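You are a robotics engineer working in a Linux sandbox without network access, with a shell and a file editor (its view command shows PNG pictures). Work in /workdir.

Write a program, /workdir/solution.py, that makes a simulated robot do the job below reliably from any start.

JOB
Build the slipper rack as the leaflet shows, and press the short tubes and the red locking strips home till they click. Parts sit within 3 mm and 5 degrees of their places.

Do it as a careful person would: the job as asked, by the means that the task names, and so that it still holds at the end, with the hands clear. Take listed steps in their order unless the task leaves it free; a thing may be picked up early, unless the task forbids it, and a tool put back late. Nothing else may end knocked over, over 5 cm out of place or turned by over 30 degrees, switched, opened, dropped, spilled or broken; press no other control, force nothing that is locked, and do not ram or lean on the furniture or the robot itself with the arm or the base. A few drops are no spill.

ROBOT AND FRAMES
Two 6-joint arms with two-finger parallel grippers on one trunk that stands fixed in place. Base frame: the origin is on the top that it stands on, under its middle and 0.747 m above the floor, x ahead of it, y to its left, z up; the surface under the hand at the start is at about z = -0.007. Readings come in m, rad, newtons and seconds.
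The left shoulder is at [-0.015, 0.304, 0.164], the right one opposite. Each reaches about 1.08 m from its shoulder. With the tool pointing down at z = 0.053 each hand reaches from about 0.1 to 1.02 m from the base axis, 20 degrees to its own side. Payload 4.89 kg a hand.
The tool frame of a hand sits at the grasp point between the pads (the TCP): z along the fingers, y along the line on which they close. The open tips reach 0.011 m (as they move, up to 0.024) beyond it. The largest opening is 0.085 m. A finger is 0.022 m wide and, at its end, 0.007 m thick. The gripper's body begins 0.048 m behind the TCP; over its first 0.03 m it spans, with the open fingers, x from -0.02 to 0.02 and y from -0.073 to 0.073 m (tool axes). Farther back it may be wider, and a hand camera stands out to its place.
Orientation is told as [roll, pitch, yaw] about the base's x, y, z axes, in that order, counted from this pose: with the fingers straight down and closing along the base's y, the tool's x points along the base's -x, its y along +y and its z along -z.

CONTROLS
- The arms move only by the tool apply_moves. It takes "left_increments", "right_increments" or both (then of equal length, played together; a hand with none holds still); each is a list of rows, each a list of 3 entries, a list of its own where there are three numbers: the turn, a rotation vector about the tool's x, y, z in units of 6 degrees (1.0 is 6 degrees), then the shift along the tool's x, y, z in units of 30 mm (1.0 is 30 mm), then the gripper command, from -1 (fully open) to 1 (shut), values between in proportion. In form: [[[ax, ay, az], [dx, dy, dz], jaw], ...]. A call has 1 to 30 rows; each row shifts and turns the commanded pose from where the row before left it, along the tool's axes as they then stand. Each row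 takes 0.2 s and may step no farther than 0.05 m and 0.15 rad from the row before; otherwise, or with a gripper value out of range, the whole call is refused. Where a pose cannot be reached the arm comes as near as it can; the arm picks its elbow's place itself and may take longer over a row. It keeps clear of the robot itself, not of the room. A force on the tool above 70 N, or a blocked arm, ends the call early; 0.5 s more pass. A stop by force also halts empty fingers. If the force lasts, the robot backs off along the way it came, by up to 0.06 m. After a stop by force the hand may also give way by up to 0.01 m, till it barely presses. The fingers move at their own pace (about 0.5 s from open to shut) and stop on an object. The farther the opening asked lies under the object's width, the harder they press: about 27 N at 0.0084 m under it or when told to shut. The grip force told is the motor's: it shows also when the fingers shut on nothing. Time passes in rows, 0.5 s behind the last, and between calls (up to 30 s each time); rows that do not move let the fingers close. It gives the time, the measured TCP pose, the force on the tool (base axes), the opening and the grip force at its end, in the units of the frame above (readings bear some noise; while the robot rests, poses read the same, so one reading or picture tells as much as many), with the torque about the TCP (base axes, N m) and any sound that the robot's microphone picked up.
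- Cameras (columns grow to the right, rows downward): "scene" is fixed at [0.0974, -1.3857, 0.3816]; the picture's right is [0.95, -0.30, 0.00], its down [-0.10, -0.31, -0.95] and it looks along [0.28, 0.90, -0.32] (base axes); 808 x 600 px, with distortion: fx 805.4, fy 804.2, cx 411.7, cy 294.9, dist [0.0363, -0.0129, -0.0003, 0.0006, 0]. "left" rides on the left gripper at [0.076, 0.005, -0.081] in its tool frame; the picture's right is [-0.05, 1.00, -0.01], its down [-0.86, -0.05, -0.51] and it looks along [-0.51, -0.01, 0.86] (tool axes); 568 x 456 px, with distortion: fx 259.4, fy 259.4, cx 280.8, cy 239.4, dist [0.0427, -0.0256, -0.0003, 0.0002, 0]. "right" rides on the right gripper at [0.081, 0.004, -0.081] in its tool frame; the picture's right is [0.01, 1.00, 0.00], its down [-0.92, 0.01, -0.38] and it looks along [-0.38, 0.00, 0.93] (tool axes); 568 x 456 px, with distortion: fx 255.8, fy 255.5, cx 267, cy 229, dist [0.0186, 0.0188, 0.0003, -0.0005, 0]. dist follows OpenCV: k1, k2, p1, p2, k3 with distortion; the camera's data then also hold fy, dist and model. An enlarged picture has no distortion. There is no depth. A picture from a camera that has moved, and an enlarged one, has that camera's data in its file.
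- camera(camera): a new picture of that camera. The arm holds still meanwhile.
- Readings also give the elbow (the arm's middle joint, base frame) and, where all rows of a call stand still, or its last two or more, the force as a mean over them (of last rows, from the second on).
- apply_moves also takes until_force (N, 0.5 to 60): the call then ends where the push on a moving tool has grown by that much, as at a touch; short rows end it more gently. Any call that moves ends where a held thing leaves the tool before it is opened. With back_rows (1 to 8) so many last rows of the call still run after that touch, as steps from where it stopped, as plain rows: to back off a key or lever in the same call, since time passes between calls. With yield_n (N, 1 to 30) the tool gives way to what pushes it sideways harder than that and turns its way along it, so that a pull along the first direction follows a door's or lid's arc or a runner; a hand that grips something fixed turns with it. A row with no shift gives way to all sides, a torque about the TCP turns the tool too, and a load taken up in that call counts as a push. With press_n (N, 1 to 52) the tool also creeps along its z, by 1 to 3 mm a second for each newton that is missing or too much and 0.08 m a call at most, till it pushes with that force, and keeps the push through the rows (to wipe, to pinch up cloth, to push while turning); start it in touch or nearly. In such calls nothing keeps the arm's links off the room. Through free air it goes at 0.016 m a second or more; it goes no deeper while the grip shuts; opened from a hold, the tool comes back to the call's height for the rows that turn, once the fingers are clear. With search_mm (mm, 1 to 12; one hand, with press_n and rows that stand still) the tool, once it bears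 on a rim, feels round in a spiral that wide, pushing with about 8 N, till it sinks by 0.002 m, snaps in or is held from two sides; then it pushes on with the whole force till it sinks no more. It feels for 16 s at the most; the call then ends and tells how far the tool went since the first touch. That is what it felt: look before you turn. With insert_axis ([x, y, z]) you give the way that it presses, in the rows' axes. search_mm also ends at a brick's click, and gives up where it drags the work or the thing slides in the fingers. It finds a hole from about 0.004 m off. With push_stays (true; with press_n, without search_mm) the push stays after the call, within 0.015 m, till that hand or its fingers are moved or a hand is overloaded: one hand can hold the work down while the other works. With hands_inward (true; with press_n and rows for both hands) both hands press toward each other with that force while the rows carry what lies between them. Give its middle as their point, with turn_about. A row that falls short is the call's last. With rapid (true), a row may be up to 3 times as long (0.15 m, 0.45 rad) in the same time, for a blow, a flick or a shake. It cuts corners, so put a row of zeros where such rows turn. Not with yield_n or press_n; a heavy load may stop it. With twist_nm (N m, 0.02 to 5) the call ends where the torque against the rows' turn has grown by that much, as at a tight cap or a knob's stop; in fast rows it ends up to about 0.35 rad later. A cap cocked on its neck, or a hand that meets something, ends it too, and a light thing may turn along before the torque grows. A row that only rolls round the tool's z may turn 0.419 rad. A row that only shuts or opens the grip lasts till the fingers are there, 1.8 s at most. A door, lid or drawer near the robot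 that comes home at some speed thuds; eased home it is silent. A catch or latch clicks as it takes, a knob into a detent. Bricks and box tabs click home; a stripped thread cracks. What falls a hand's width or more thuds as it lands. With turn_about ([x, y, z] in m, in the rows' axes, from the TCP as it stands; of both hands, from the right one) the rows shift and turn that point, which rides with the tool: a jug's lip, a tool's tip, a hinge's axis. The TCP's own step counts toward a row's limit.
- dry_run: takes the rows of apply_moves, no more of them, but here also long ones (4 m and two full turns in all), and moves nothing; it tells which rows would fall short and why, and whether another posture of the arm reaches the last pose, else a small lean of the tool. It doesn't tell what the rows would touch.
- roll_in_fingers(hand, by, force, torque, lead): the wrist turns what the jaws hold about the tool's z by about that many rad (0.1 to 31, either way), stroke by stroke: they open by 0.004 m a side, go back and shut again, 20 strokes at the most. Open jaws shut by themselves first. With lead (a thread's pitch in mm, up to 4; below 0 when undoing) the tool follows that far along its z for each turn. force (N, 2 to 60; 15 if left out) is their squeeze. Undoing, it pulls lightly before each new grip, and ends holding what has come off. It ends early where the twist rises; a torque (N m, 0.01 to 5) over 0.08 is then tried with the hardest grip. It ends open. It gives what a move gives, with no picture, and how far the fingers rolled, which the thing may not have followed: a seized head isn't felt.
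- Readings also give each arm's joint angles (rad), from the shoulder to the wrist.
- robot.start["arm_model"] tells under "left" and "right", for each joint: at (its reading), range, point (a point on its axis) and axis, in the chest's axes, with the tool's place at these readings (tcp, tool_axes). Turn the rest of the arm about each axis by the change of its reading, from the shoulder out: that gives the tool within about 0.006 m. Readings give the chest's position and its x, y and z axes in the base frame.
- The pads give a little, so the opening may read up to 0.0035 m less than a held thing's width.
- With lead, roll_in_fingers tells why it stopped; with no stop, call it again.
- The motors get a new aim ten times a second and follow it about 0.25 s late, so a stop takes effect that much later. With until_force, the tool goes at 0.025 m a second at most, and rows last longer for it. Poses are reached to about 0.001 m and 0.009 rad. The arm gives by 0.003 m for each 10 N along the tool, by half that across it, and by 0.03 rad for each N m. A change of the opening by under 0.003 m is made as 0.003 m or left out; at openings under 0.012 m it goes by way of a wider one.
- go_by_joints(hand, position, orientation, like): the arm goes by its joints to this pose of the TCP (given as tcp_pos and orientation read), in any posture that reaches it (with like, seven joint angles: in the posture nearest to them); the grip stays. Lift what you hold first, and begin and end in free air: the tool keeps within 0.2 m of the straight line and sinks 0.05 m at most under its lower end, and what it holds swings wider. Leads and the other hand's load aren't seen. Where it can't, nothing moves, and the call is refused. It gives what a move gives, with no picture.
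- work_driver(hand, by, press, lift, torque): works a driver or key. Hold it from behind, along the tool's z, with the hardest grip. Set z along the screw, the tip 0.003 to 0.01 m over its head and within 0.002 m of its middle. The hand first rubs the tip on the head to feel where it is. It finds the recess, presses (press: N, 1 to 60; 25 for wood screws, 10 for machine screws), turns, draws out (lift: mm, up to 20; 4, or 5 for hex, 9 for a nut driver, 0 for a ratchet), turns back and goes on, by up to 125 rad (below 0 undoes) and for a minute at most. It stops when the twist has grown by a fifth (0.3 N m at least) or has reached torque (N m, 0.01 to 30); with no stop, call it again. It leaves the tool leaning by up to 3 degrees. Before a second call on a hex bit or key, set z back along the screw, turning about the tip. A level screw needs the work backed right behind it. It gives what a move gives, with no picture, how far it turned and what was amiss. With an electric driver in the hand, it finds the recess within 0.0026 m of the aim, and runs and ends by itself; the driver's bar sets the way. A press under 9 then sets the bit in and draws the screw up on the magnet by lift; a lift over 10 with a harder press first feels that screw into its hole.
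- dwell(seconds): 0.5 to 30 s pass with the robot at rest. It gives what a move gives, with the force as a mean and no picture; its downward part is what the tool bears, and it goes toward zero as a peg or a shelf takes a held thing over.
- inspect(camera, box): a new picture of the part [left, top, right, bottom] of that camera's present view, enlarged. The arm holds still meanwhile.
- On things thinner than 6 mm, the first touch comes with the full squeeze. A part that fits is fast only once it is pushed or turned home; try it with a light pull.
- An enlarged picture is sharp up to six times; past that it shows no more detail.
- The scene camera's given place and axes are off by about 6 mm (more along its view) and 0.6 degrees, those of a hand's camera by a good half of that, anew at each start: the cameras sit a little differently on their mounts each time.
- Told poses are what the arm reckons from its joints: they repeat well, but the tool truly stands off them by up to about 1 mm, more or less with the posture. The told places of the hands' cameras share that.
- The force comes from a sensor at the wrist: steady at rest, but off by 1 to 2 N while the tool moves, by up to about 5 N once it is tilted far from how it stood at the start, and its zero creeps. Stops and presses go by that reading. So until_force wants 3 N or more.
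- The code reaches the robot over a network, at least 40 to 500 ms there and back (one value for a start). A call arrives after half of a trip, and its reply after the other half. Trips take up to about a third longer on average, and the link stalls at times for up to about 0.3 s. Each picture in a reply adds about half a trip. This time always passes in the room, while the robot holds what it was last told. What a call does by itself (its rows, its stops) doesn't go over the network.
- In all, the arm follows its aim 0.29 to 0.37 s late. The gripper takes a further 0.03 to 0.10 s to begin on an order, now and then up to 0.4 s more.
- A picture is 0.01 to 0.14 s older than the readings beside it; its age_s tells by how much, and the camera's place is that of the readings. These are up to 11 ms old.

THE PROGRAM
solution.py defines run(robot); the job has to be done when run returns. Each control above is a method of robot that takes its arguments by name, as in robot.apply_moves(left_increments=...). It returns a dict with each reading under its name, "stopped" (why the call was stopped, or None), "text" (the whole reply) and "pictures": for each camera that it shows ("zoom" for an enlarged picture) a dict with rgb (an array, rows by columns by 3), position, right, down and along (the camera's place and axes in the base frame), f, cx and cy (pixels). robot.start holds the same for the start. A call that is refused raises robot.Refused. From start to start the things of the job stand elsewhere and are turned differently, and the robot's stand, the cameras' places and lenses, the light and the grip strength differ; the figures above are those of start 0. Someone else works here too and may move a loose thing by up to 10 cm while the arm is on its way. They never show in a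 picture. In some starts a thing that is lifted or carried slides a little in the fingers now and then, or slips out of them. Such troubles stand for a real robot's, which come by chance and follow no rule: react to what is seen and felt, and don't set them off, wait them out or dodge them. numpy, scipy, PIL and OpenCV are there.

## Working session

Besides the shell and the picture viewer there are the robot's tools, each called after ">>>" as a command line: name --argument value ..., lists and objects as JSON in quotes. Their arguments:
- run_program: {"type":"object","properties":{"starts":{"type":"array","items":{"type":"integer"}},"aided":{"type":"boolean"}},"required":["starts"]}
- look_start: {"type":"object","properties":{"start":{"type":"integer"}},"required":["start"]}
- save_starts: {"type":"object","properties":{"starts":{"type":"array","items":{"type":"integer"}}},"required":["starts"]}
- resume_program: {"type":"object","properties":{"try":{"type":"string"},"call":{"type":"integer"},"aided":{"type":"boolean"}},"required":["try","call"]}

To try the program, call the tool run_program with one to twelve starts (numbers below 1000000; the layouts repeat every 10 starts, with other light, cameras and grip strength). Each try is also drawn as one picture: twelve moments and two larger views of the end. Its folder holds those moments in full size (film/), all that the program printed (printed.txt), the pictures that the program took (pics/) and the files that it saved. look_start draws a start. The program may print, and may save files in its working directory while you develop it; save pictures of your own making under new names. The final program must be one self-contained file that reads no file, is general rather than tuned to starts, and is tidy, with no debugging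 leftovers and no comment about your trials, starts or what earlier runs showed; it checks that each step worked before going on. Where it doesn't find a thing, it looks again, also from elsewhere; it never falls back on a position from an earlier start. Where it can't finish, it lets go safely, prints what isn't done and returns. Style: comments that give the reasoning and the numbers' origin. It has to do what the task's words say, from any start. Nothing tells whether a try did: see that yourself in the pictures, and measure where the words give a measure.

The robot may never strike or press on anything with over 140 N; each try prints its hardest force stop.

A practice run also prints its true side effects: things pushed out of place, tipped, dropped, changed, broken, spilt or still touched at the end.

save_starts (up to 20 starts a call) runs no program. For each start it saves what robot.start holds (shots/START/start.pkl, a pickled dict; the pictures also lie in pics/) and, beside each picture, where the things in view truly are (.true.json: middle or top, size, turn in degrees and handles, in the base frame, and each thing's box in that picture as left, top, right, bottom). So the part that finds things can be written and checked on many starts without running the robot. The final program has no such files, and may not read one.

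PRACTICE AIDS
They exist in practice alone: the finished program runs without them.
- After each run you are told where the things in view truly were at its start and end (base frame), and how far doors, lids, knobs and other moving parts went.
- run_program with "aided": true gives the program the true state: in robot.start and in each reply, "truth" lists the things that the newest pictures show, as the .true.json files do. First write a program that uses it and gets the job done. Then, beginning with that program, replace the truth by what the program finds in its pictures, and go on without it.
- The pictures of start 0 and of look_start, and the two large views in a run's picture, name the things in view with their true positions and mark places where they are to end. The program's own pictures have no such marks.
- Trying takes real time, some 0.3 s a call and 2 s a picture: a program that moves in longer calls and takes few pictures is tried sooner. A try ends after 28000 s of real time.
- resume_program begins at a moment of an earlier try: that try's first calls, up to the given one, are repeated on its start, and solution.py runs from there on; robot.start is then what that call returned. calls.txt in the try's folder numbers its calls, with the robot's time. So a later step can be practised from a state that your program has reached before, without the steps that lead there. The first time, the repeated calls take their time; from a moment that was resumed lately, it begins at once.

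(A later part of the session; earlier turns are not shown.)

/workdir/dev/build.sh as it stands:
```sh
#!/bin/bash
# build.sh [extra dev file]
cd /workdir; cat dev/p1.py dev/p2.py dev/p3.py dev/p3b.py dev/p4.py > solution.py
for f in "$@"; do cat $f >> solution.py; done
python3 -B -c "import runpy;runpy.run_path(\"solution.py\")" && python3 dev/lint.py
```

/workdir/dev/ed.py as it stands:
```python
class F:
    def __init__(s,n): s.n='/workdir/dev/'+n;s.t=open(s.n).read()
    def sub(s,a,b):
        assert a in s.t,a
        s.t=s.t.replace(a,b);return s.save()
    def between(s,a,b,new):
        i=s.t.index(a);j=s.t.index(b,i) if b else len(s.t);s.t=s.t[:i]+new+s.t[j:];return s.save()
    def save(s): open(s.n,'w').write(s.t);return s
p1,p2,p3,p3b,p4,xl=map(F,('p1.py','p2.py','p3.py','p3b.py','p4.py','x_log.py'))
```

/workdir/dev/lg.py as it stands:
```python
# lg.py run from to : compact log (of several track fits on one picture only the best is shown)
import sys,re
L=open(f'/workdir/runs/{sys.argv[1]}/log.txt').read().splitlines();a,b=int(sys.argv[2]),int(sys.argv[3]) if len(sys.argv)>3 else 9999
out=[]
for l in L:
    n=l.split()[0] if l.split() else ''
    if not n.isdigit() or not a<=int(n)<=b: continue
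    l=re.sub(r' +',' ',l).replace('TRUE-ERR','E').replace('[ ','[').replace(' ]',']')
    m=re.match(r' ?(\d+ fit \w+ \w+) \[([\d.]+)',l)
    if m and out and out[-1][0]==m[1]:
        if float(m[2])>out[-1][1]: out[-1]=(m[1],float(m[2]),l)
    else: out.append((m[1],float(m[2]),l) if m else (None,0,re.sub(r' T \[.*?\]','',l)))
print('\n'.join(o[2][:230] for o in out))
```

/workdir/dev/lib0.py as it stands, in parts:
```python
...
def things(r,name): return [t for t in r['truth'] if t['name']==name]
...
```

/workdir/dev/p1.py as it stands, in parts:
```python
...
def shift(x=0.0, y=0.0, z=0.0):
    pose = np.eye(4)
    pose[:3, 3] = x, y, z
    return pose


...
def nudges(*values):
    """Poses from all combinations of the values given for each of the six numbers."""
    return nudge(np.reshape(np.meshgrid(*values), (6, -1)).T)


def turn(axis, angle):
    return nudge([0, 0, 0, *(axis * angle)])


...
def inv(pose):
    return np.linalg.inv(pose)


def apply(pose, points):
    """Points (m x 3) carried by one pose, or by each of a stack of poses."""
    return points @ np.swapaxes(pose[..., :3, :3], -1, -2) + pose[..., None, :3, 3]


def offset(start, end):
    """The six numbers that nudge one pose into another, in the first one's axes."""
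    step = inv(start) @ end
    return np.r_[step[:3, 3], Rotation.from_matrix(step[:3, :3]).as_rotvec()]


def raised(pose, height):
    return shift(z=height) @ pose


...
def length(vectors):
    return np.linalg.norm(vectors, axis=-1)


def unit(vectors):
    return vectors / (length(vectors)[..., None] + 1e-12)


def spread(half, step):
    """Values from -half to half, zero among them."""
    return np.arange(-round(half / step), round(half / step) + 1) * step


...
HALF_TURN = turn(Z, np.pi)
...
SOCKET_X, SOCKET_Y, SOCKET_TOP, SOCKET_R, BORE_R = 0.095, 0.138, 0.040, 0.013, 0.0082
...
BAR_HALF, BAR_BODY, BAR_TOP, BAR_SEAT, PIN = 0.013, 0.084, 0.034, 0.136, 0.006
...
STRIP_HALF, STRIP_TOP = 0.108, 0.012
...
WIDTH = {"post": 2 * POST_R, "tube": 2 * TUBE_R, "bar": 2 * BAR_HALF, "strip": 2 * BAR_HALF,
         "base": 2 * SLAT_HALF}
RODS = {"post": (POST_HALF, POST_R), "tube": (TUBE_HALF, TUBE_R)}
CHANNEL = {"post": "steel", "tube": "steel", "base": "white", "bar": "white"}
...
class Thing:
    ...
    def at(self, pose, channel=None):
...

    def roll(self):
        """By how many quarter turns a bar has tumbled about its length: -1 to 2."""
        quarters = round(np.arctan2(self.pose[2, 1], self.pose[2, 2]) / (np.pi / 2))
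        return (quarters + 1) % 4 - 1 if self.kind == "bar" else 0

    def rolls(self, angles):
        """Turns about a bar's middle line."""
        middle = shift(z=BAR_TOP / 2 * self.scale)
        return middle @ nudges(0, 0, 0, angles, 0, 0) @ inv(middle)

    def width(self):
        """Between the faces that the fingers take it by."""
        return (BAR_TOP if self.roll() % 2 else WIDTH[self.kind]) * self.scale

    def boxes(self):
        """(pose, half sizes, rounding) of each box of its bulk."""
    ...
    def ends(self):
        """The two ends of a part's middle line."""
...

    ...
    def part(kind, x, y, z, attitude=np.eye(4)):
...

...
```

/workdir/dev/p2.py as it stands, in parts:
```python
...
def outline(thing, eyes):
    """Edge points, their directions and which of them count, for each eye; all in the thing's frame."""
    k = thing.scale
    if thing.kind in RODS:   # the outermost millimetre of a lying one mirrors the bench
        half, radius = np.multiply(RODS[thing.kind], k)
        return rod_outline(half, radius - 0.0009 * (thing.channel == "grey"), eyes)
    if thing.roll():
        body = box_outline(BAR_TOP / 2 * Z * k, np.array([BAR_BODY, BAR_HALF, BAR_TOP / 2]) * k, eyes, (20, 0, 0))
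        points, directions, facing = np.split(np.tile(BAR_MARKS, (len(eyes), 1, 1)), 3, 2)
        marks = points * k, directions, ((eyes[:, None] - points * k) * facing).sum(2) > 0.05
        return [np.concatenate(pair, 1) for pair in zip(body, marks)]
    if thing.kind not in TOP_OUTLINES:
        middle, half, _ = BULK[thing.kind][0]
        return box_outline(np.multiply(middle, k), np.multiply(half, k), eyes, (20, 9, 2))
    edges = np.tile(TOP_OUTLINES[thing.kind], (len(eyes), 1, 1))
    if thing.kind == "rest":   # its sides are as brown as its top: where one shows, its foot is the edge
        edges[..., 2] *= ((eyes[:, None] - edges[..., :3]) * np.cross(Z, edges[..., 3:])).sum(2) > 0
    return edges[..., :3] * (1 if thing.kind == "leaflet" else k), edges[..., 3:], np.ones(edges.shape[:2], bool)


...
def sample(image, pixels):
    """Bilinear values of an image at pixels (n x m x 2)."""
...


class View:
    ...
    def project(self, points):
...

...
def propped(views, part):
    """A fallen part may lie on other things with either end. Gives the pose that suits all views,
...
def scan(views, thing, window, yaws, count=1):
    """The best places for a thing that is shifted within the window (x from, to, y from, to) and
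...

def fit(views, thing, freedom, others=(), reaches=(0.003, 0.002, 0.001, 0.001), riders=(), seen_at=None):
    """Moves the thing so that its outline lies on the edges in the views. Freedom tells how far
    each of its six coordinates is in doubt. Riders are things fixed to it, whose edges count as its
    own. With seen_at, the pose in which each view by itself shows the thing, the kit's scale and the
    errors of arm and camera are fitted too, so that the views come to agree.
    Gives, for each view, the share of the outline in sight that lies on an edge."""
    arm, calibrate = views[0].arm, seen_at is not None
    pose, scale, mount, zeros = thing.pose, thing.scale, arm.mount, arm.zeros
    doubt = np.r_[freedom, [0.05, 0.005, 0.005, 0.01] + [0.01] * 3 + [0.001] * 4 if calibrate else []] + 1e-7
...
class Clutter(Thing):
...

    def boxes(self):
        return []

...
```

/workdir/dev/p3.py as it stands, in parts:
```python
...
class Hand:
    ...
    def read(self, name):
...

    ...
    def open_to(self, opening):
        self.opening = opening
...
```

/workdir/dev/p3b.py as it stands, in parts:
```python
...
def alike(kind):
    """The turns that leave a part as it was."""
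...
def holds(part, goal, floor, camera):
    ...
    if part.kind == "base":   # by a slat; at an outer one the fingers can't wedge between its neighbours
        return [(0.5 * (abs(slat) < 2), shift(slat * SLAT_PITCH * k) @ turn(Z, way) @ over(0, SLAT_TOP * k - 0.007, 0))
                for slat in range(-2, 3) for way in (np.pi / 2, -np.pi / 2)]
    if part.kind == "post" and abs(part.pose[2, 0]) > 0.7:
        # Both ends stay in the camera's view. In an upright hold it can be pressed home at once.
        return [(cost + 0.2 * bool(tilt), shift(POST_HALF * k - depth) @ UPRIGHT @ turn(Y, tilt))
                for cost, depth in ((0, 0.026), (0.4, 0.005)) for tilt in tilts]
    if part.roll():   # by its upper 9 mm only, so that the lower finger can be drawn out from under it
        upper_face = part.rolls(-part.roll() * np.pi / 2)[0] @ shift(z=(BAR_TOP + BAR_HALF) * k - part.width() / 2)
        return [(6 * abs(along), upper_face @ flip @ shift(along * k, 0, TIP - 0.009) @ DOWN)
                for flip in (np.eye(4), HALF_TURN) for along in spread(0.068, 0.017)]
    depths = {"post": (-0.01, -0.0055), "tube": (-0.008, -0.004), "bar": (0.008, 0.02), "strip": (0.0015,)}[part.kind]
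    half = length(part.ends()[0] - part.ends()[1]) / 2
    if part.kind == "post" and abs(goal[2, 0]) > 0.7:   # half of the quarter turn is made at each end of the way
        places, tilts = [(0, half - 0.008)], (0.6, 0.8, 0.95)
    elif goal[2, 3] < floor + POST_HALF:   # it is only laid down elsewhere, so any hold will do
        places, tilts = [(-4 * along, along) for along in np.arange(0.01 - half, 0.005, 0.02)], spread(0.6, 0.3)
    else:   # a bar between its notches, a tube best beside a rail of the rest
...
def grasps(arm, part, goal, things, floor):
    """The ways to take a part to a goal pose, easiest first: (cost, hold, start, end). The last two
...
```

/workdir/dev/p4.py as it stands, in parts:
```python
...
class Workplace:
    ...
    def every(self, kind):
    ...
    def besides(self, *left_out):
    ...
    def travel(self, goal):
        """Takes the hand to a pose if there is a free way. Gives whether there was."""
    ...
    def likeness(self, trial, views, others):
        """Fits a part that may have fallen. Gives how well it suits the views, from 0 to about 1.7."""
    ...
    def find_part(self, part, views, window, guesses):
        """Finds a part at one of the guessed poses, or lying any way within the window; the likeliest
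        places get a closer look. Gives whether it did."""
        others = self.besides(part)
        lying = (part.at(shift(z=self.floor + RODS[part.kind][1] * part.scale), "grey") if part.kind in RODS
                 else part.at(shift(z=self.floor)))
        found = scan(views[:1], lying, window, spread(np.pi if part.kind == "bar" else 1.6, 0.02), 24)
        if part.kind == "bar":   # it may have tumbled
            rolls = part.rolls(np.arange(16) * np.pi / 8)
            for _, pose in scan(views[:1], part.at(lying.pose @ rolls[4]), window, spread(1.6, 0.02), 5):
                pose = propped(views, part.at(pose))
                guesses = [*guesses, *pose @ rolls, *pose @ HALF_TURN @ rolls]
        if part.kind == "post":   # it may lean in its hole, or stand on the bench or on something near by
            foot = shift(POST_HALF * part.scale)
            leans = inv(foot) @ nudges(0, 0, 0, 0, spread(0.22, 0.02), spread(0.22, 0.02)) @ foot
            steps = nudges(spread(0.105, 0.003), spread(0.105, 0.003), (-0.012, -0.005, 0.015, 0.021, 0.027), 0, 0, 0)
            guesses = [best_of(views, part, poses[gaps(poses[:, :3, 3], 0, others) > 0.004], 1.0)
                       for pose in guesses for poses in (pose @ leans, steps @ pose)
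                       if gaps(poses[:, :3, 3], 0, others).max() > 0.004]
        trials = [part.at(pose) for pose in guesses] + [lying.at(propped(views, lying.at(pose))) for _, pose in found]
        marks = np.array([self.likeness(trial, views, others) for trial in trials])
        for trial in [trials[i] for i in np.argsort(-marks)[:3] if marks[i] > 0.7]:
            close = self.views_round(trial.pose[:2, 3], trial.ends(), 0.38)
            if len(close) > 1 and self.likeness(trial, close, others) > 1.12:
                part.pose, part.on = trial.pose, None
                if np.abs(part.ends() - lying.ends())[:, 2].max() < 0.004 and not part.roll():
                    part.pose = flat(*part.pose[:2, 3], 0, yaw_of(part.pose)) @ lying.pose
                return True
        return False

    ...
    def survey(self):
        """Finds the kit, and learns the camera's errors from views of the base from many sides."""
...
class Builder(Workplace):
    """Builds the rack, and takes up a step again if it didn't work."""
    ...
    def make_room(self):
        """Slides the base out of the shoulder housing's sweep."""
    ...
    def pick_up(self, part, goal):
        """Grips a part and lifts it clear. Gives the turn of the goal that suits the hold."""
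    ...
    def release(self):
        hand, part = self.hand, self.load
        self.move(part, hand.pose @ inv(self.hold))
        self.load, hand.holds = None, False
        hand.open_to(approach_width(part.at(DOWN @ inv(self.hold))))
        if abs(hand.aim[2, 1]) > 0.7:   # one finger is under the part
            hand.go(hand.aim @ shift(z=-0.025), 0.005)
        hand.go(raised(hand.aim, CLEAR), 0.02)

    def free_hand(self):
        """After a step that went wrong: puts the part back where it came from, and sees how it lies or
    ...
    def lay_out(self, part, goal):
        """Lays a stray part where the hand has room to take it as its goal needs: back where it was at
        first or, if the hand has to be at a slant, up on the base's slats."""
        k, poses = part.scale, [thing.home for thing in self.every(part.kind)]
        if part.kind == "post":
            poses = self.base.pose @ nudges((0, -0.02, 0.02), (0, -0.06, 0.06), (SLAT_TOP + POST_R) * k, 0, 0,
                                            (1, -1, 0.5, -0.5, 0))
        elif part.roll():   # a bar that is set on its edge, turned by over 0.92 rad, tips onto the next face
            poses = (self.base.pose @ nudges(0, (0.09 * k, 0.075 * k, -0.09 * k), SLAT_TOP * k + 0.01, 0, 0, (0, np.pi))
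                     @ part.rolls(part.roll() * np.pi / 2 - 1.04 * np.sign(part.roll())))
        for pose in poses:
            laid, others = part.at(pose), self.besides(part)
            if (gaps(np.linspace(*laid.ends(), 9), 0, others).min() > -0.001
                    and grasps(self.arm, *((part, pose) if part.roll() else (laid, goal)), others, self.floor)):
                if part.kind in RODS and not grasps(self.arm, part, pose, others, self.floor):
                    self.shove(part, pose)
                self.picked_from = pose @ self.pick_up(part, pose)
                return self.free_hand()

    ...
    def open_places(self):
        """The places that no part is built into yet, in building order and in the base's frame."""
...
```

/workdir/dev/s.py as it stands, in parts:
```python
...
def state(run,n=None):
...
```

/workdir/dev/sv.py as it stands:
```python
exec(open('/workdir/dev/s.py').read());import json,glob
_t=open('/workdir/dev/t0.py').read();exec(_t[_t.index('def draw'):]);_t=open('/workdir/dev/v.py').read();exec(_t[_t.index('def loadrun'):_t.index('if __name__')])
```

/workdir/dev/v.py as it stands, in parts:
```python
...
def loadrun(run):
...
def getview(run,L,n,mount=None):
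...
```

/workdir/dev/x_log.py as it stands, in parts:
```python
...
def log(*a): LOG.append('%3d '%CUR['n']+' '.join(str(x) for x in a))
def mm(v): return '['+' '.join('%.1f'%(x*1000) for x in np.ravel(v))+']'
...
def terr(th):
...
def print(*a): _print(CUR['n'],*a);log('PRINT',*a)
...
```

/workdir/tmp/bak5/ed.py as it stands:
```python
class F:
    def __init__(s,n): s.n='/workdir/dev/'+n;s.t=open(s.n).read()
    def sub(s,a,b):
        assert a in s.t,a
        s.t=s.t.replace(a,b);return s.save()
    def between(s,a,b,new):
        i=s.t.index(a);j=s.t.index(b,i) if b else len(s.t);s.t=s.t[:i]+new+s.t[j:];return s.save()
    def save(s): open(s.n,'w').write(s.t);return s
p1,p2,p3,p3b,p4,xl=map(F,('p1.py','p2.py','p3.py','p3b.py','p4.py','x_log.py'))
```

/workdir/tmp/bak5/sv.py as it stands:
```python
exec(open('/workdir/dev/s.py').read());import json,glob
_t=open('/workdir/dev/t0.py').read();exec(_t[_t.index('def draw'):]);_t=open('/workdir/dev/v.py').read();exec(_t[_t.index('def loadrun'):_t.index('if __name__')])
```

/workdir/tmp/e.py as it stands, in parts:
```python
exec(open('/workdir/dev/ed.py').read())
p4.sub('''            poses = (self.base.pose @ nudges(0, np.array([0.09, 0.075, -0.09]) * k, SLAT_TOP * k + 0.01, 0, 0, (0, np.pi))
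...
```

View /workdir/tmp/a.png

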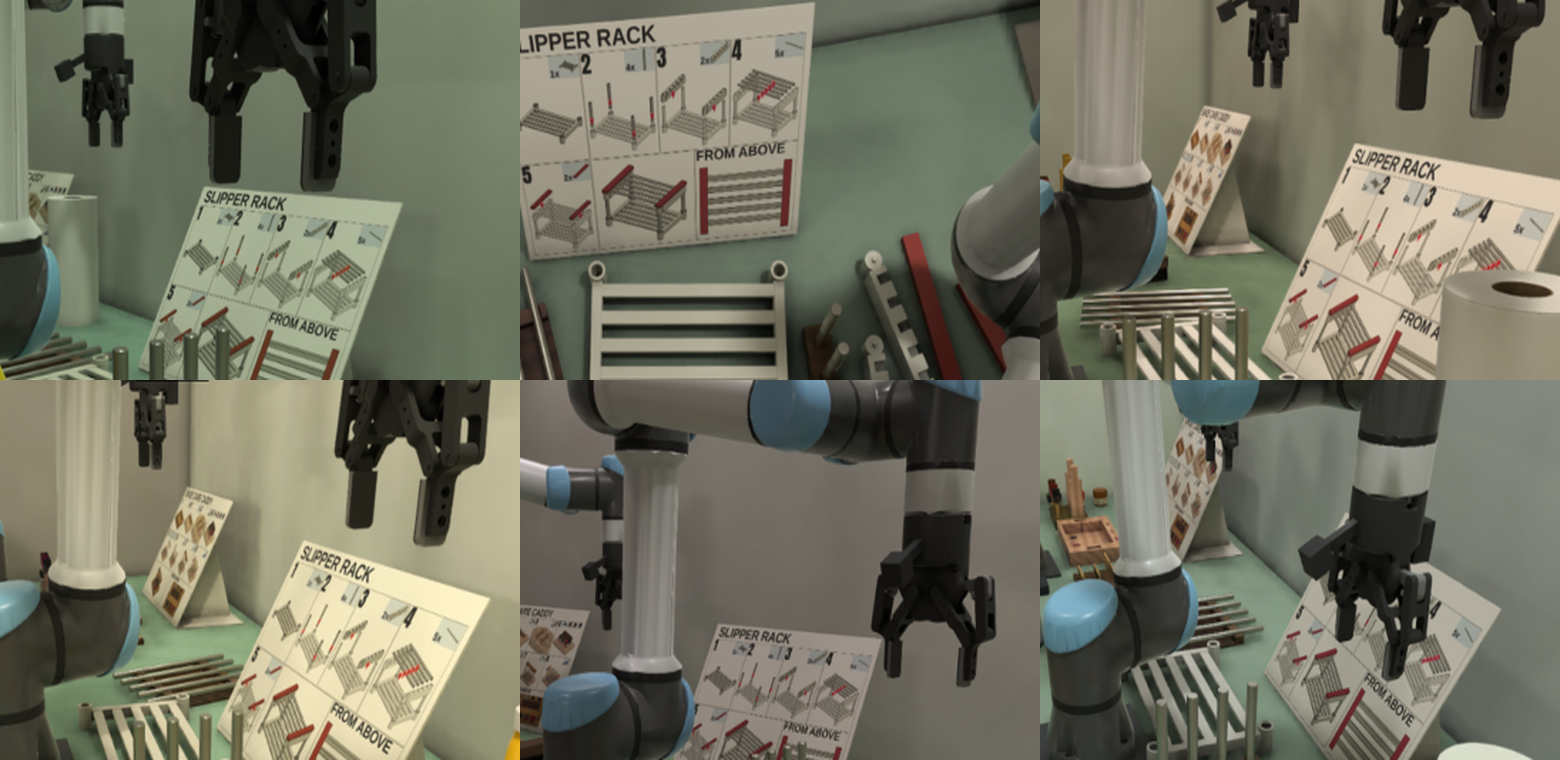

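```bash
cd /workdir; cat dev/t7.py; cat dev/s.py; cat dev/x_drop.py; python3 dev/lg.py 038_start63 835 900 | cut -c1-200
```

```text
# t7.py run n.. : wide stage of find_part offline
exec(open('/workdir/dev/sv.py').read())
TN={'bar':'side bar','strip':'locking strip','tube':'long tube','post':'short tube'}
def one(run,f):
    L=loadrun(run);B=state(run,f['state']);V=[getview(run,L,n) for n in f['n']];part=B.things[f['part']];M=[];t0=time.time()
    def lk(t,v,o): r=Builder.likeness(B,t,v,o);M.append((r,t));return r
    B.likeness=lk;B.views_round=lambda *a:[];B.find_part(part,V,f['window'],f['guesses'])
    T=[t for t in f['truth'] if t['name']==TN[part.kind]]
    def e(t): 
        d=min([t.pose[:3,3]-q['centre'] for q in T],key=length,default=np.ones(3));return '*'+mm(d)+'%.0f'%np.degrees(np.arccos(abs(t.pose[2,0]))) if length(d)<.025 else mm(t.pose[:3,3].round(2))
    if part.kind=='bar':
        r,t=max(M,key=lambda m:m[0]);print('   roll',np.degrees(np.arctan2(t.pose[2,1],t.pose[2,2])).round(),mm(t.ends().mean(0)),t.pose[:3,2].round(2))
    print(run[-2:],f['n'][0],part.kind,' | '.join('%.2f %s'%(r,e(t)) for r,t in sorted(M,key=lambda m:-m[0])[:3]).replace('.0 ',' '),'%.0fs'%(time.time()-t0),flush=True)
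from multiprocessing import Pool
Pool(2).starmap(one,[(r,f) for r in sys.argv[2:] for f in loadrun(r)['finds'] if f['state']['things'][f['part']]['kind'] in sys.argv[1]],1)
# offline: load a saved state as a Builder
import pickle,sys,time
for _f in ('p1','p2','p3','p3b','p4'): exec(open(f'/workdir/dev/{_f}.py').read())
np.set_printoptions(precision=3,suppress=True,linewidth=200)
SHOULDER=list(pickle.load(open('/workdir/runs/019_start34/log.pkl','rb'))['state'].values())[0]['shoulder']
def mm(v): return '['+' '.join('%.1f'%(x*1000) for x in np.ravel(v))+']'
def state(run,n=None):
    L=pickle.load(open(f'/workdir/runs/{run}/log.pkl','rb'));S=n if isinstance(n,dict) else L['state'][n or min(L['state'])]
    B=Builder.__new__(Builder);B.__dict__.update(S['d']);B.arm=Arm.__new__(Arm);B.arm.shoulder=S['shoulder'];B.arm.camera=S['camera'];B.arm.mount=S['mount'];B.arm.zeros=S.get('zeros',np.zeros(4));B.arm.cast=S.get('cast',.03)
    B.hand=Hand.__new__(Hand);B.hand.__dict__.update(S['hand']);B.hand.reply=S.get('reply')
    B.things=[object.__new__(Clutter if t['kind']=='clutter' else Thing) for t in S['things']]
    for t,d in zip(B.things,S['things']): t.channel=CHANNEL.get(d['kind'],'red');t.home=d['pose'];t.__dict__.update(d);t.on=None if d['on'] is None else B.things[d['on']]
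    B.base=B.things[0];B.load=None;B.L=L;return B
def topview(B,extra=(),sc=500):
    im=np.full((int(1.3*sc),int(.85*sc),3),255,np.uint8);P=lambda p:(int((p[0]+.1)*sc),int((.2-p[1])*sc))
    for t,c in [(t,(0,0,0)) for t in B.things]+[(t,(0,0,255)) for t in extra]:
        if t.kind=='clutter':
            for i,j in zip(*np.nonzero(t.map==0)): cv2.circle(im,P(t.pose[:2,3]+(i*.01,j*.01)),2,(0,160,255),-1)
        for pose,half,r in t.boxes():
            if half.max()>1: half=half*[1,.3,1]
            q=apply(pose,np.array(list(itertools.product((1,-1),repeat=3)))*(half+r));cv2.polylines(im,[cv2.convexHull(np.int32([P(p) for p in q]))],True,c)
    cv2.circle(im,P(B.arm.shoulder),int(.221*sc),(255,0,0));cv2.circle(im,P(B.arm.shoulder),int(.07*sc),(255,0,0));return im

# ---- dev: let go of each part once somewhere in the first seconds of its carry
_si=Builder.set_in;_sd=Hand.send;DROPPED=[];DROPKINDS=globals().get('DROPKINDS',('post','bar','tube','strip'));ARM={}
def si(self,slot):
    p=self.load
    if p not in DROPPED and p.kind in DROPKINDS:
        DROPPED.append(p);rng=np.random.default_rng(int(abs(self.floor)*1e8)+len(DROPPED))
        ARM.update(left=int(rng.integers(2,19)),w=WIDTH[p.kind]*p.scale+.004,kind=p.kind,piv=rng.uniform(0,.1)*(p.kind!='post')*-np.sign(inv(self.hold)[0,3]))
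    try: return _si(self,slot)
    finally: ARM.clear()
def sd(self,poses,**o):
    if ARM and self.holds and not o:
        i=min(ARM['left'],len(poses)-6);a=dict(ARM);ARM.clear()
        part=[q@turn(Y,a['piv']*np.clip(j-i+2,0,3)) for j,q in enumerate(poses[:i+2])]
        if max(length(offset(u,v)[3:]) for u,v in zip(part,part[1:]))>.148: part=poses[:i+2]
        rows=self._rows(part)
        for r in rows['right_increments'][i:]: r[2]=1-a['w']/.0425
        self.reply=self.robot.apply_moves(**rows);self.aim=self.pose
        log('  INDUCED DROP',a['kind'],i,'of',len(poses),mm(self.aim[:3,3]));self.open_to(0);raise Trouble('dev: caught again')
    return _sd(self,poses,**o)
Builder.set_in=si;Hand.send=sd
835 hold [-25.8 0.0 25.5] stance [[-1.65, 0.39, 0.09, 0.0, 1.57, 1.81], [-0.79, 0.27, 0.26, -0.0, 1.57, -0.8]]
839 fit track strip [1.] [0.6 -0.2 -0.0 -0.0 -0.0 -1.6] E [0.2 0.4 0.7] 
840 mv [164.1 -821.4 16.2] F [0.4 -1.5 1.] w [34.8] 
842 > set_in [-0.0 -132.6 163.4]
844 mv [211.0 -788.0 275.5] F [0.1 -1.6 0.8] w [28.8] ['heard: thud'] 
844 INDUCED DROP strip 12 of 52 [211.0 -787.5 275.6]
845 PRINT Trying again: a part slipped out of the fingers.
857 fit track strip [0.66 1. 0.66] [-0.0 1.0 -0.0 -0.0 -0.0 8.9] E [-0.8 1.2 0.7] 
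857 truly [('[198.0 -853.0 3.0]', 90)]
881 find strip False 0.93 [201.6 -846.1 3.8] | 0.77 [196.0 -858.6 -8.0] | 0.53 [164.0 -666.5 -1.5] | 0.48 [77.4 -753.5 -9.1]
881 close 861 0.73 [0.19 0.48 0.42] [201.6 -846.7 3.7] E [3.8 6.6 6.4] tilt 90
881 close 873 0.75 [0.43 0.47 0.42] [195.6 -856.9 -4.7] E [-2.5 -4.1 -1.9] tilt 90
893 fit track holder [1. 0.96 0.79] [0.2 0.1 -0.0 0.0 0.0 1.1] E [-0.7 1.1 0.4] 
893 truly [('[198.0 -853.0 3.0]', 90)]
893 find strip False 0.56 [153.1 -668.2 0.2] | 0.54 [246.7 -671.6 2.0] | 0.50 [236.6 -670.5 3.2] | 0.49 [289.0 -671.5 0.3]
```

```bash
cd /workdir; python3 - <<'E'
exec(open('dev/ed.py').read())
p1.sub('''RODS = {"post"''','''HEIGHT = {"bar": BAR_TOP, "strip": STRIP_TOP}
RODS = {"post"''')
p1.between('''    def roll(self):''','''    def boxes(self):''','''    def roll(self):
        """By how many quarter turns a bar or strip has tumbled about its length: -1 to 2."""
        quarters = round(np.arctan2(self.pose[2, 1], self.pose[2, 2]) / (np.pi / 2))
        return (quarters + 1) % 4 - 1 if self.kind in HEIGHT else 0

    def rolls(self, angles):
        """Turns about the middle line of a bar or strip."""
        middle = shift(z=HEIGHT[self.kind] / 2 * self.scale)
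        return middle @ nudges(0, 0, 0, angles, 0, 0) @ inv(middle)

    def width(self):
        """Between the faces that the fingers take it by."""
        return (HEIGHT if self.roll() % 2 else WIDTH)[self.kind] * self.scale

''')
p2.sub('''    if thing.roll():
        body''','''    if thing.kind == "bar" and thing.roll():
        body''')
p2.sub('''def fit(views, thing''','''def faces_agree(views, strip):
    """Whether a strip's underside is the face that it is thought to be. Only that has holes."""
    eyes = apply(inv(strip.pose), np.array([view.eye for view in views]))
    best = np.abs(unit(eyes)[:, 2]).argmax()
    view, sees_top = views[best], eyes[best, 2] > 0
    spots = [[(x + along, 0, STRIP_TOP * sees_top) for along in spread(0.01, 0.001)] for x in (SOCKET_X, -SOCKET_X)]
    red = sample(view.rgb, view.project(apply(strip.pose, np.multiply(spots, strip.scale))))[..., 0]
    return (red.min(1) < 0.85 * np.median(red, 1)).any() != sees_top


def fit(views, thing''')
p3b.sub('''        upper_face = part.rolls(-part.roll() * np.pi / 2)[0] @ shift(z=(BAR_TOP + BAR_HALF) * k - part.width() / 2)
''','''        upper_face = (part.rolls(-part.roll() * np.pi / 2)[0]
                      @ shift(z=(HEIGHT[part.kind] + BAR_HALF) * k - part.width() / 2))
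''')
p4.between('''        if part.kind == "bar":   # it may have tumbled''','''        if part.kind == "post":   # it may lean''','''        if part.kind in HEIGHT:   # it may have tumbled; a strip's outline is the same from either face
            rolls = part.rolls(np.arange(16 if part.kind == "bar" else 5) * np.pi / 8)
            on_side = raised(lying.pose @ rolls[4], (BAR_HALF - HEIGHT[part.kind] / 2) * part.scale)
            for _, pose in scan(views[:1], part.at(on_side), window, spread(1.6, 0.02), 5):
                pose = propped(views, part.at(pose)) @ inv(rolls[4])
                guesses = [*guesses, *pose @ rolls, *pose @ HALF_TURN @ rolls]
''')
p4.sub('''                part.pose, part.on = trial.pose, None
''','''                part.pose, part.on = trial.pose, None
                if part.kind == "strip" and part.roll() and not faces_agree(close, part):
                    part.pose = part.pose @ part.rolls(np.pi)[0]
''')
p4.sub("if abs(hand.aim[2, 1]) > 0.7:","if abs(hand.aim[2, 1]) > 0.5:")
p4.sub('''        elif part.roll():   # a bar that is set on its edge, turned by over 0.92 rad, tips onto the next face
''','''        elif part.kind == "strip" and part.roll():   # set on a corner, turned by over 0.43 rad, it tips onto its face
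            poses = [raised(pose, 0.01) @ same @ part.rolls(part.roll() * (np.pi / 2 - 0.65))[0]
                     for pose in poses for same in alike("strip")]
        elif part.roll():   # a bar does so from 0.92 rad on
''')
E
dev/build.sh; cat > tmp/b3.py <<'E'
exec(open('/workdir/dev/sv.py').read())
run='038_start63';L=loadrun(run)
f=[f for f in L['finds'] if f['n'][0]>845][0]
B=state(run,f['state']);V=[getview(run,L,n) for n in f['n']];part=B.things[f['part']];M=[];t0=time.time()
def lk(t,v,o): r=Builder.likeness(B,t,v,o);M.append((r,t.pose.copy(),v));return r
for close in ((861,865,869),(873,877,881)):
    C=[getview(run,L,n) for n in close];M.clear()
    B.likeness=lk;B.views_round=lambda *a:C;print(B.find_part(part,V,f['window'],f['guesses']),time.time()-t0)
    for r,p,v in sorted(M,key=lambda m:-m[0])[:5]: print('%.2f'%r,v is C,mm(part.at(p).ends().mean(0)),p[:3,2].round(2))
    print(part.pose,part.roll())
    for view in C+V:
        eye=apply(inv(part.pose),view.eye[None])[0]
        spots = [[(x + along, 0, STRIP_TOP * (eye[2]>0)) for along in spread(0.01, 0.001)] for x in (SOCKET_X, -SOCKET_X)]
        red = sample(view.rgb, view.project(apply(part.pose, np.multiply(spots, part.scale))))[..., 0]
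        print(unit(eye)[2].round(2),red.min(1)/np.median(red,1),np.median(red,1))
E
python3 tmp/b3.py
```

```text
NO ATTR {'CELL', 'append', 'TOP'}
lines 1685 long []
True 6.079435110092163
1.75 False [196.9 -851.8 2.4] [ 0.58  0.81 -0.03]
1.75 False [196.9 -851.8 2.4] [-0.58 -0.81  0.04]
1.74 False [196.9 -851.8 2.4] [ 0.58  0.81 -0.04]
1.74 False [197.0 -851.8 2.6] [-0.58 -0.81  0.05]
1.70 True [197.6 -852.0 2.6] [0.59 0.81 0.  ]
[[-0.811  0.001  0.586  0.194]
 [ 0.586 -0.004  0.811 -0.857]
 [ 0.004  1.     0.003  0.003]
 [ 0.     0.     0.     1.   ]] 1
-0.08 [0.765 0.778] [57.354 52.411]
0.35 [0.965 0.974] [48.817 50.059]
-0.01 [0.915 0.969] [84.586 84.456]
0.04 [0.957 0.939] [61.472 54.843]
0.42 [0.939 0.973] [41.146 43.146]
0.08 [0.892 0.951] [71.441 56.847]
True 12.216892957687378
1.75 False [196.9 -851.8 2.4] [ 0.58  0.81 -0.03]
1.75 False [196.9 -851.8 2.4] [-0.58 -0.81  0.04]
1.74 False [196.9 -851.8 2.4] [ 0.58  0.81 -0.04]
1.74 False [197.0 -851.8 2.6] [-0.58 -0.81  0.05]
1.68 False [197.0 -851.4 2.5] [0.58 0.81 0.02]
[[-0.81   0.001  0.586  0.194]
 [ 0.586 -0.007  0.81  -0.856]
 [ 0.005  1.     0.005  0.003]
 [ 0.     0.     0.     1.   ]] 1
-0.1 [0.804 0.685] [58.772 47.57 ]
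0.32 [0.978 0.98 ] [47.987 48.502]
-0.03 [0.951 0.906] [73.731 68.897]
0.05 [0.956 0.936] [58.83  54.573]
0.42 [0.935 0.973] [40.938 43.078]
0.08 [0.891 0.949] [69.338 56.399]
```

```bash
cd /workdir; python3 - <<'E'
exec(open('dev/ed.py').read())
p2.sub('''    """Whether a strip's underside is the face that it is thought to be. Only that has holes."""
''','''    """Whether a strip's underside is the face that it is thought to be. Only that face has holes.
    They are darker by a fifth at least, while a plain face varies by 7 %."""
''')
E
python3 dev/resume.py 038_start63 845; sed -n '1,3p;$p' runs/038_start63/calls.txt | cut -c1-150; grep -n "^84[3-6]" runs/038_start63/calls.txt | cut -c1-150
```

```text
NO ATTR {'CELL', 'append', 'TOP'}
lines 1688 long []
1 4.1 s apply_moves
2 6.6 s apply_moves
3 6.7 s dry_run
1018 1474.8 s apply_moves
843:843 1319.4 s dry_run
844:844 1322.9 s apply_moves
845:845 1324.0 s apply_moves
846:846 1324.1 s dry_run
```

>>> resume_program --try "038_start63" --call 845 --aided true

```text
start 63: the program ran to its end; ended at 1089 s after 71 calls; force stops 0; side effects: none; picture: runs/041_start63/film.png
truly, at the start (base frame, m): slipper rack base middle [0.306, -0.391, 0.009], turned -88.0 degrees; side bar middle [0.226, -0.663, 0.009], turned -87.0 degrees; side bar middle [0.185, -0.715, 0.009], turned -92.0 degrees; long tube middle [0.339, -0.037, 0.007], turned 170.0 degrees; long tube middle [0.332, -0.076, 0.007], turned 170.0 degrees; long tube middle [0.325, -0.117, 0.007], turned 170.0 degrees; long tube middle [0.318, -0.155, 0.007], turned 170.0 degrees; long tube middle [0.311, -0.195, 0.007], turned 170.0 degrees; short tube middle [0.18, -0.585, 0.062], turned 115.0 degrees; short tube middle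 [0.224, -0.586, 0.062], turned -63.0 degrees; short tube middle [0.269, -0.586, 0.062], turned -133.0 degrees; short tube middle [0.313, -0.587, 0.062], turned -160.0 degrees; locking strip middle [0.196, -0.764, -0.004], turned -95.0 degrees; locking strip middle [0.139, -0.813, -0.004], turned -108.0 degrees; brown mailer tuck flap middle [0.328, -1.027, -0.008], turned to -0.0 degrees (shut 90.0, open 0.0); brown mailer left lid wing middle [0.192, -0.959, -0.008], turned to 0.0 degrees (shut 90.0, open 0.0)
truly, at the end (base frame, m): 
truly, parts that move: brown mailer tuck flap turns from 90 (shut) to 0 (open) degrees: -0 at the start, -0 to -0 on the way, -0 at the end; brown mailer left lid wing turns from 90 (shut) to 0 (open) degrees: 0 at the start, 0 to 0 on the way, 0 at the end
915 Giving up: a strip was not found.
916 Giving up: the arm was stopped on its way (None).
916 Not built in: strip, strip.
916 calls 916 real 26s
```

```bash
cd /workdir; python3 dev/lg.py 041_start63 0 2000 | cut -c1-200 | head -20; tail -5 runs/041_start63/calls.txt; sed -n '840,850p' runs/041_start63/calls.txt
```

```text
846 DRY row 9, 11, 13, 15, 17, 19, 21, 23, 25, 26, 27, 28, 29 (row 9: the arm would meet the other arm; short by 0.006 m and 0.07 rad; no clear posture reache
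846 FAILED travel [197.3 -888.0 323.1]
847 DRY row 7, 9, 10, 11, 12, 13, 14, 15, 16, 17, 18, 19, 20, 21, 22, 23, 24, 25, 26, 27, 28, 29 (row 7: joint 3 at its end (1 is at the shoulder); short by 0
847 FAILED travel [257.3 -888.0 353.1]
848 DRY row 5, 7, 9, 11, 13, 14, 15, 16, 17, 18, 19, 20, 21, 22, 23, 24, 25, 26, 27, 28, 29 (row 5: joint 3 at its end (1 is at the shoulder); short by 0.009 
848 FAILED travel [117.3 -888.0 353.1]
849 DRY row 5, 7, 8, 9, 10, 11, 12, 13, 14, 15, 16, 17, 18, 19, 20, 21, 22, 23, 24, 25, 26, 27, 28, 29 (row 5: joint 3 at its end (1 is at the shoulder); shor
849 FAILED travel [337.3 -888.0 383.1]
850 DRY row 5, 8, 10, 11, 12, 13, 14, 15, 16, 17, 18, 19, 20, 21, 22, 23, 24, 25, 26, 27, 28, 29 (row 5: joint 3 at its end (1 is at the shoulder); short by 0
850 FAILED travel [317.3 -781.5 342.8]
851 DRY row 5, 7, 9, 10, 11, 12, 13, 14, 15, 16, 17, 18, 19, 20, 21, 22, 23, 24, 25, 26, 27, 28, 29 (row 5: joint 3 at its end (1 is at the shoulder); short b
851 FAILED travel [377.3 -772.2 372.8]
852 DRY row 4, 5, 7, 9, 11, 13, 15, 17, 19, 21, 23, 25, 27 (row 4: joint 3 at its end (1 is at the shoulder); short by 0.004 m and 0.035 rad; no clear posture
852 FAILED travel [237.3 -772.2 372.8]
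853 DRY row 5, 7, 8, 9, 10, 11, 12, 13, 14, 15, 16, 17, 18, 19, 20, 21, 22, 23, 24, 25, 26, 27, 28, 29 (row 5: joint 3 at its end (1 is at the shoulder); shor
853 FAILED travel [457.3 -763.0 402.8]
854 DRY row 5, 6, 7, 8, 9, 10, 11, 12, 13, 14, 15, 16, 17, 18, 19, 20, 21, 22, 23, 24, 25, 26, 27, 28, 29 (row 5: the arm would meet the other arm; short by 0
854 FAILED travel [317.3 -937.8 316.8]
855 DRY row 5, 6, 7, 8, 9, 10, 11, 12, 13, 14, 15, 16, 17, 18, 19, 20, 21, 22, 23, 24, 25, 26, 27, 28, 29 (row 5: the arm would meet the other arm; short by 0
855 FAILED travel [377.3 -942.4 346.8]
912 1087.7 s dry_run
913 1087.9 s dry_run
914 1088.0 s dry_run
915 1088.1 s dry_run
916 1089.0 s apply_moves
840 1075.0 s apply_moves
841 1076.2 s apply_moves
842 1078.0 s apply_moves
843 1078.2 s dry_run
844 1079.1 s apply_moves
845 1080.0 s apply_moves
846 1080.1 s dry_run
847 1080.2 s dry_run
848 1080.4 s dry_run
849 1080.5 s dry_run
850 1080.6 s dry_run
```

View /workdir/runs/041_start63/film.png

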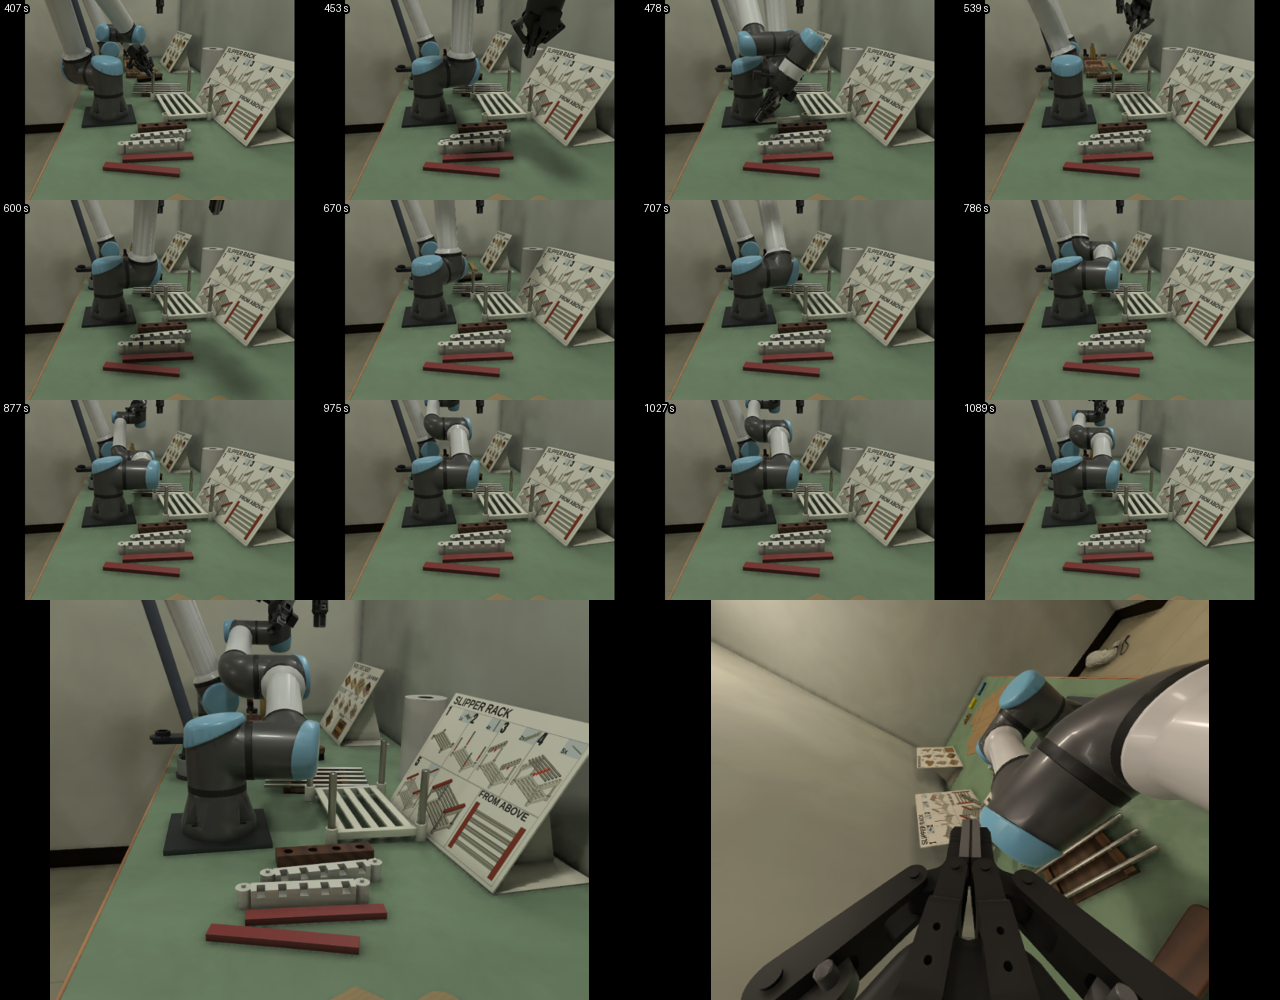

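```bash
cd /workdir; cat > dev/x_lab.py <<'E'

# ---- dev: drop strips over and over, with the usual recovery
def lab(self):
    self.survey();self.make_room();hand=self.hand;rng=np.random.default_rng(int(abs(self.floor)*1e8))
    goal=self.base.pose@self.open_places()[-2].pose;part=self.every('strip')[0]
    for i in range(12):
        try:
            self.free_hand();log('LAB round',i,'roll',part.roll(),terr(part))
            if (length(offset(part.home, part.pose)[:3]) > 0.01 and not grasps(self.arm,part,goal,self.besides(part),self.floor)):
                self.lay_out(part,goal);log('LAB laid','roll',part.roll(),terr(part))
            self.pick_up(part,goal)
            r=rng.uniform(.5,1.0)*rng.choice((-1,1))*(i%3>0)
            top=raised(hand.aim,rng.uniform(.12,.22));top[:2,3]=(part.home@self.hold)[:2,3]*.5+top[:2,3]*.5
            if not (self.travel(top@turn(X,r)@turn(Y,rng.uniform(-.2,.2))) or self.travel(top@turn(X,-r))): self.travel(top)
            hand.holds=False;hand.open_to(.085);hand.holds=True;log('LAB drop',r,mm(hand.aim[:3,3]));hand.open_to(0)
        except Trouble as t: log('PRINT',t)
Builder.build=lab
E
dev/build.sh dev/x_log.py dev/x_lab.py
```

```text
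NO ATTR {'append', 'TOP', 'CELL'}
lines 1688 long []
```

>>> run_program --starts '[63,60]' --aided true

```text
start 63: the program ran to its end; ended at 386 s after 264 calls; force stops 0; side effects: none; picture: runs/042_start63/film.png
truly, at the start (base frame, m): slipper rack base middle [0.306, -0.391, 0.009], turned -88.0 degrees; side bar middle [0.226, -0.663, 0.009], turned -87.0 degrees; side bar middle [0.185, -0.715, 0.009], turned -92.0 degrees; long tube middle [0.339, -0.037, 0.007], turned 170.0 degrees; long tube middle [0.332, -0.076, 0.007], turned 170.0 degrees; long tube middle [0.325, -0.117, 0.007], turned 170.0 degrees; long tube middle [0.318, -0.155, 0.007], turned 170.0 degrees; long tube middle [0.311, -0.195, 0.007], turned 170.0 degrees; short tube middle [0.18, -0.585, 0.062], turned 115.0 degrees; short tube middle [0.224, -0.586, 0.062], turned -63.0 degrees; short tube middle [0.269, -0.586, 0.062], turned -133.0 degrees; short tube middle [0.313, -0.587, 0.062], turned -160.0 degrees; locking strip middle [0.196, -0.764, -0.004], turned -95.0 degrees; locking strip middle [0.139, -0.813, -0.004], turned -108.0 degrees; brown mailer tuck flap middle [0.328, -1.027, -0.008], turned to -0.0 degrees (shut 90.0, open 0.0); brown mailer left lid wing middle [0.192, -0.959, -0.008], turned to 0.0 degrees (shut 90.0, open 0.0)
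truly, at the end (base frame, m): slipper rack base middle [0.365, -0.39, 0.009], turned -90.0 degrees; side bar middle [0.226, -0.663, 0.009], turned -87.0 degrees; side bar middle [0.185, -0.715, 0.009], turned -92.0 degrees; long tube middle [0.339, -0.037, 0.007], turned 170.0 degrees; long tube middle [0.332, -0.076, 0.007], turned 170.0 degrees; long tube middle [0.325, -0.117, 0.007], turned 170.0 degrees; long tube middle [0.318, -0.155, 0.007], turned 170.0 degrees; long tube middle [0.311, -0.195, 0.007], turned 170.0 degrees; short tube middle [0.18, -0.585, 0.062], turned 115.0 degrees; short tube middle [0.224, -0.586, 0.062], turned -63.0 degrees; short tube middle [0.269, -0.586, 0.062], turned -133.0 degrees; short tube middle [0.313, -0.587, 0.062], turned -160.0 degrees; locking strip middle [0.198, -0.748, -0.004], turned -89.0 degrees; locking strip middle [0.168, -0.867, -0.004], turned 113.0 degrees; brown mailer tuck flap middle [0.327, -1.027, -0.008], turned to 0.0 degrees (shut 90.0, open 0.0); brown mailer left lid wing middle [0.192, -0.959, -0.008], turned to -0.0 degrees (shut 90.0, open 0.0)
truly, parts that move: brown mailer tuck flap turns from 90 (shut) to 0 (open) degrees: -0 at the start, -0 to -0 on the way, 0 at the end; brown mailer left lid wing turns from 90 (shut) to 0 (open) degrees: 0 at the start, 0 to 0 on the way, -0 at the end; brown mailer lid turns from 90 (shut) to 0 (open) degrees: -0 at the start, -0 to -0 on the way, 0 at the end; brown mailer left back ear turns from 90 (shut) to 0 (open) degrees: 0 at the start, 0 to 0 on the way, 0 at the end; brown mailer back wall turns from 90 (shut) to 0 (open) degrees: -0 at the start, -0 to -0 on the way, -0 at the end; brown mailer left inner wall turns from 90 (shut) to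 0 (open) degrees: -0.1 at the start, -0.1 to 0 on the way, 0 at the end
264 Not built in: post, post, post, post, bar, bar, tube, tube, tube, tube, tube, strip, strip.
264 calls 264 real 376s

start 60: the program ran to its end; ended at 425 s after 280 calls; force stops 0; side effects: none; picture: runs/042_start60/film.png
truly, at the start (base frame, m): slipper rack base middle [0.36, -0.397, 0.015], turned -81.0 degrees; side bar middle [0.371, -0.662, 0.015], turned -87.0 degrees; side bar middle [0.362, -0.718, 0.015], turned -85.0 degrees; long tube middle [0.325, -0.005, 0.012], turned -169.0 degrees; long tube middle [0.333, -0.048, 0.012], turned -169.0 degrees; long tube middle [0.342, -0.094, 0.012], turned -169.0 degrees; long tube middle [0.351, -0.138, 0.012], turned -169.0 degrees; long tube middle [0.359, -0.183, 0.012], turned -169.0 degrees; short tube middle [0.266, -0.617, 0.074], turned -124.0 degrees; short tube middle [0.315, -0.613, 0.074], turned 39.0 degrees; short tube middle [0.365, -0.609, 0.074], turned 168.0 degrees; short tube middle [0.414, -0.605, 0.074], turned -121.0 degrees; locking strip middle [0.441, -0.759, 0.0], turned -80.0 degrees; locking strip middle [0.448, -0.845, 0.0], turned -89.0 degrees; tube rest middle [0.342, -0.093, 0.003], turned -79.0 degrees; kitchen roll middle [0.596, 0.199, 0.108], turned -18.0 degrees
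truly, at the end (base frame, m): 
truly, parts that move: brown mailer left lid wing turns from 90 (shut) to 0 (open) degrees: 0 at the start, 0 to 0 on the way, 0 at the end; brown mailer left back ear turns from 90 (shut) to 0 (open) degrees: 0 at the start, 0 to 0 on the way, 0 at the end; brown mailer lid turns from 90 (shut) to 0 (open) degrees: -0 at the start, -0 to -0 on the way, -0 at the end; brown mailer tuck flap turns from 90 (shut) to 0 (open) degrees: -0 at the start, -0 to -0 on the way, -0 at the end
280 Not built in: post, post, post, post, bar, bar, tube, tube, tube, tube, tube, strip, strip.
280 calls 280 real 386s
```

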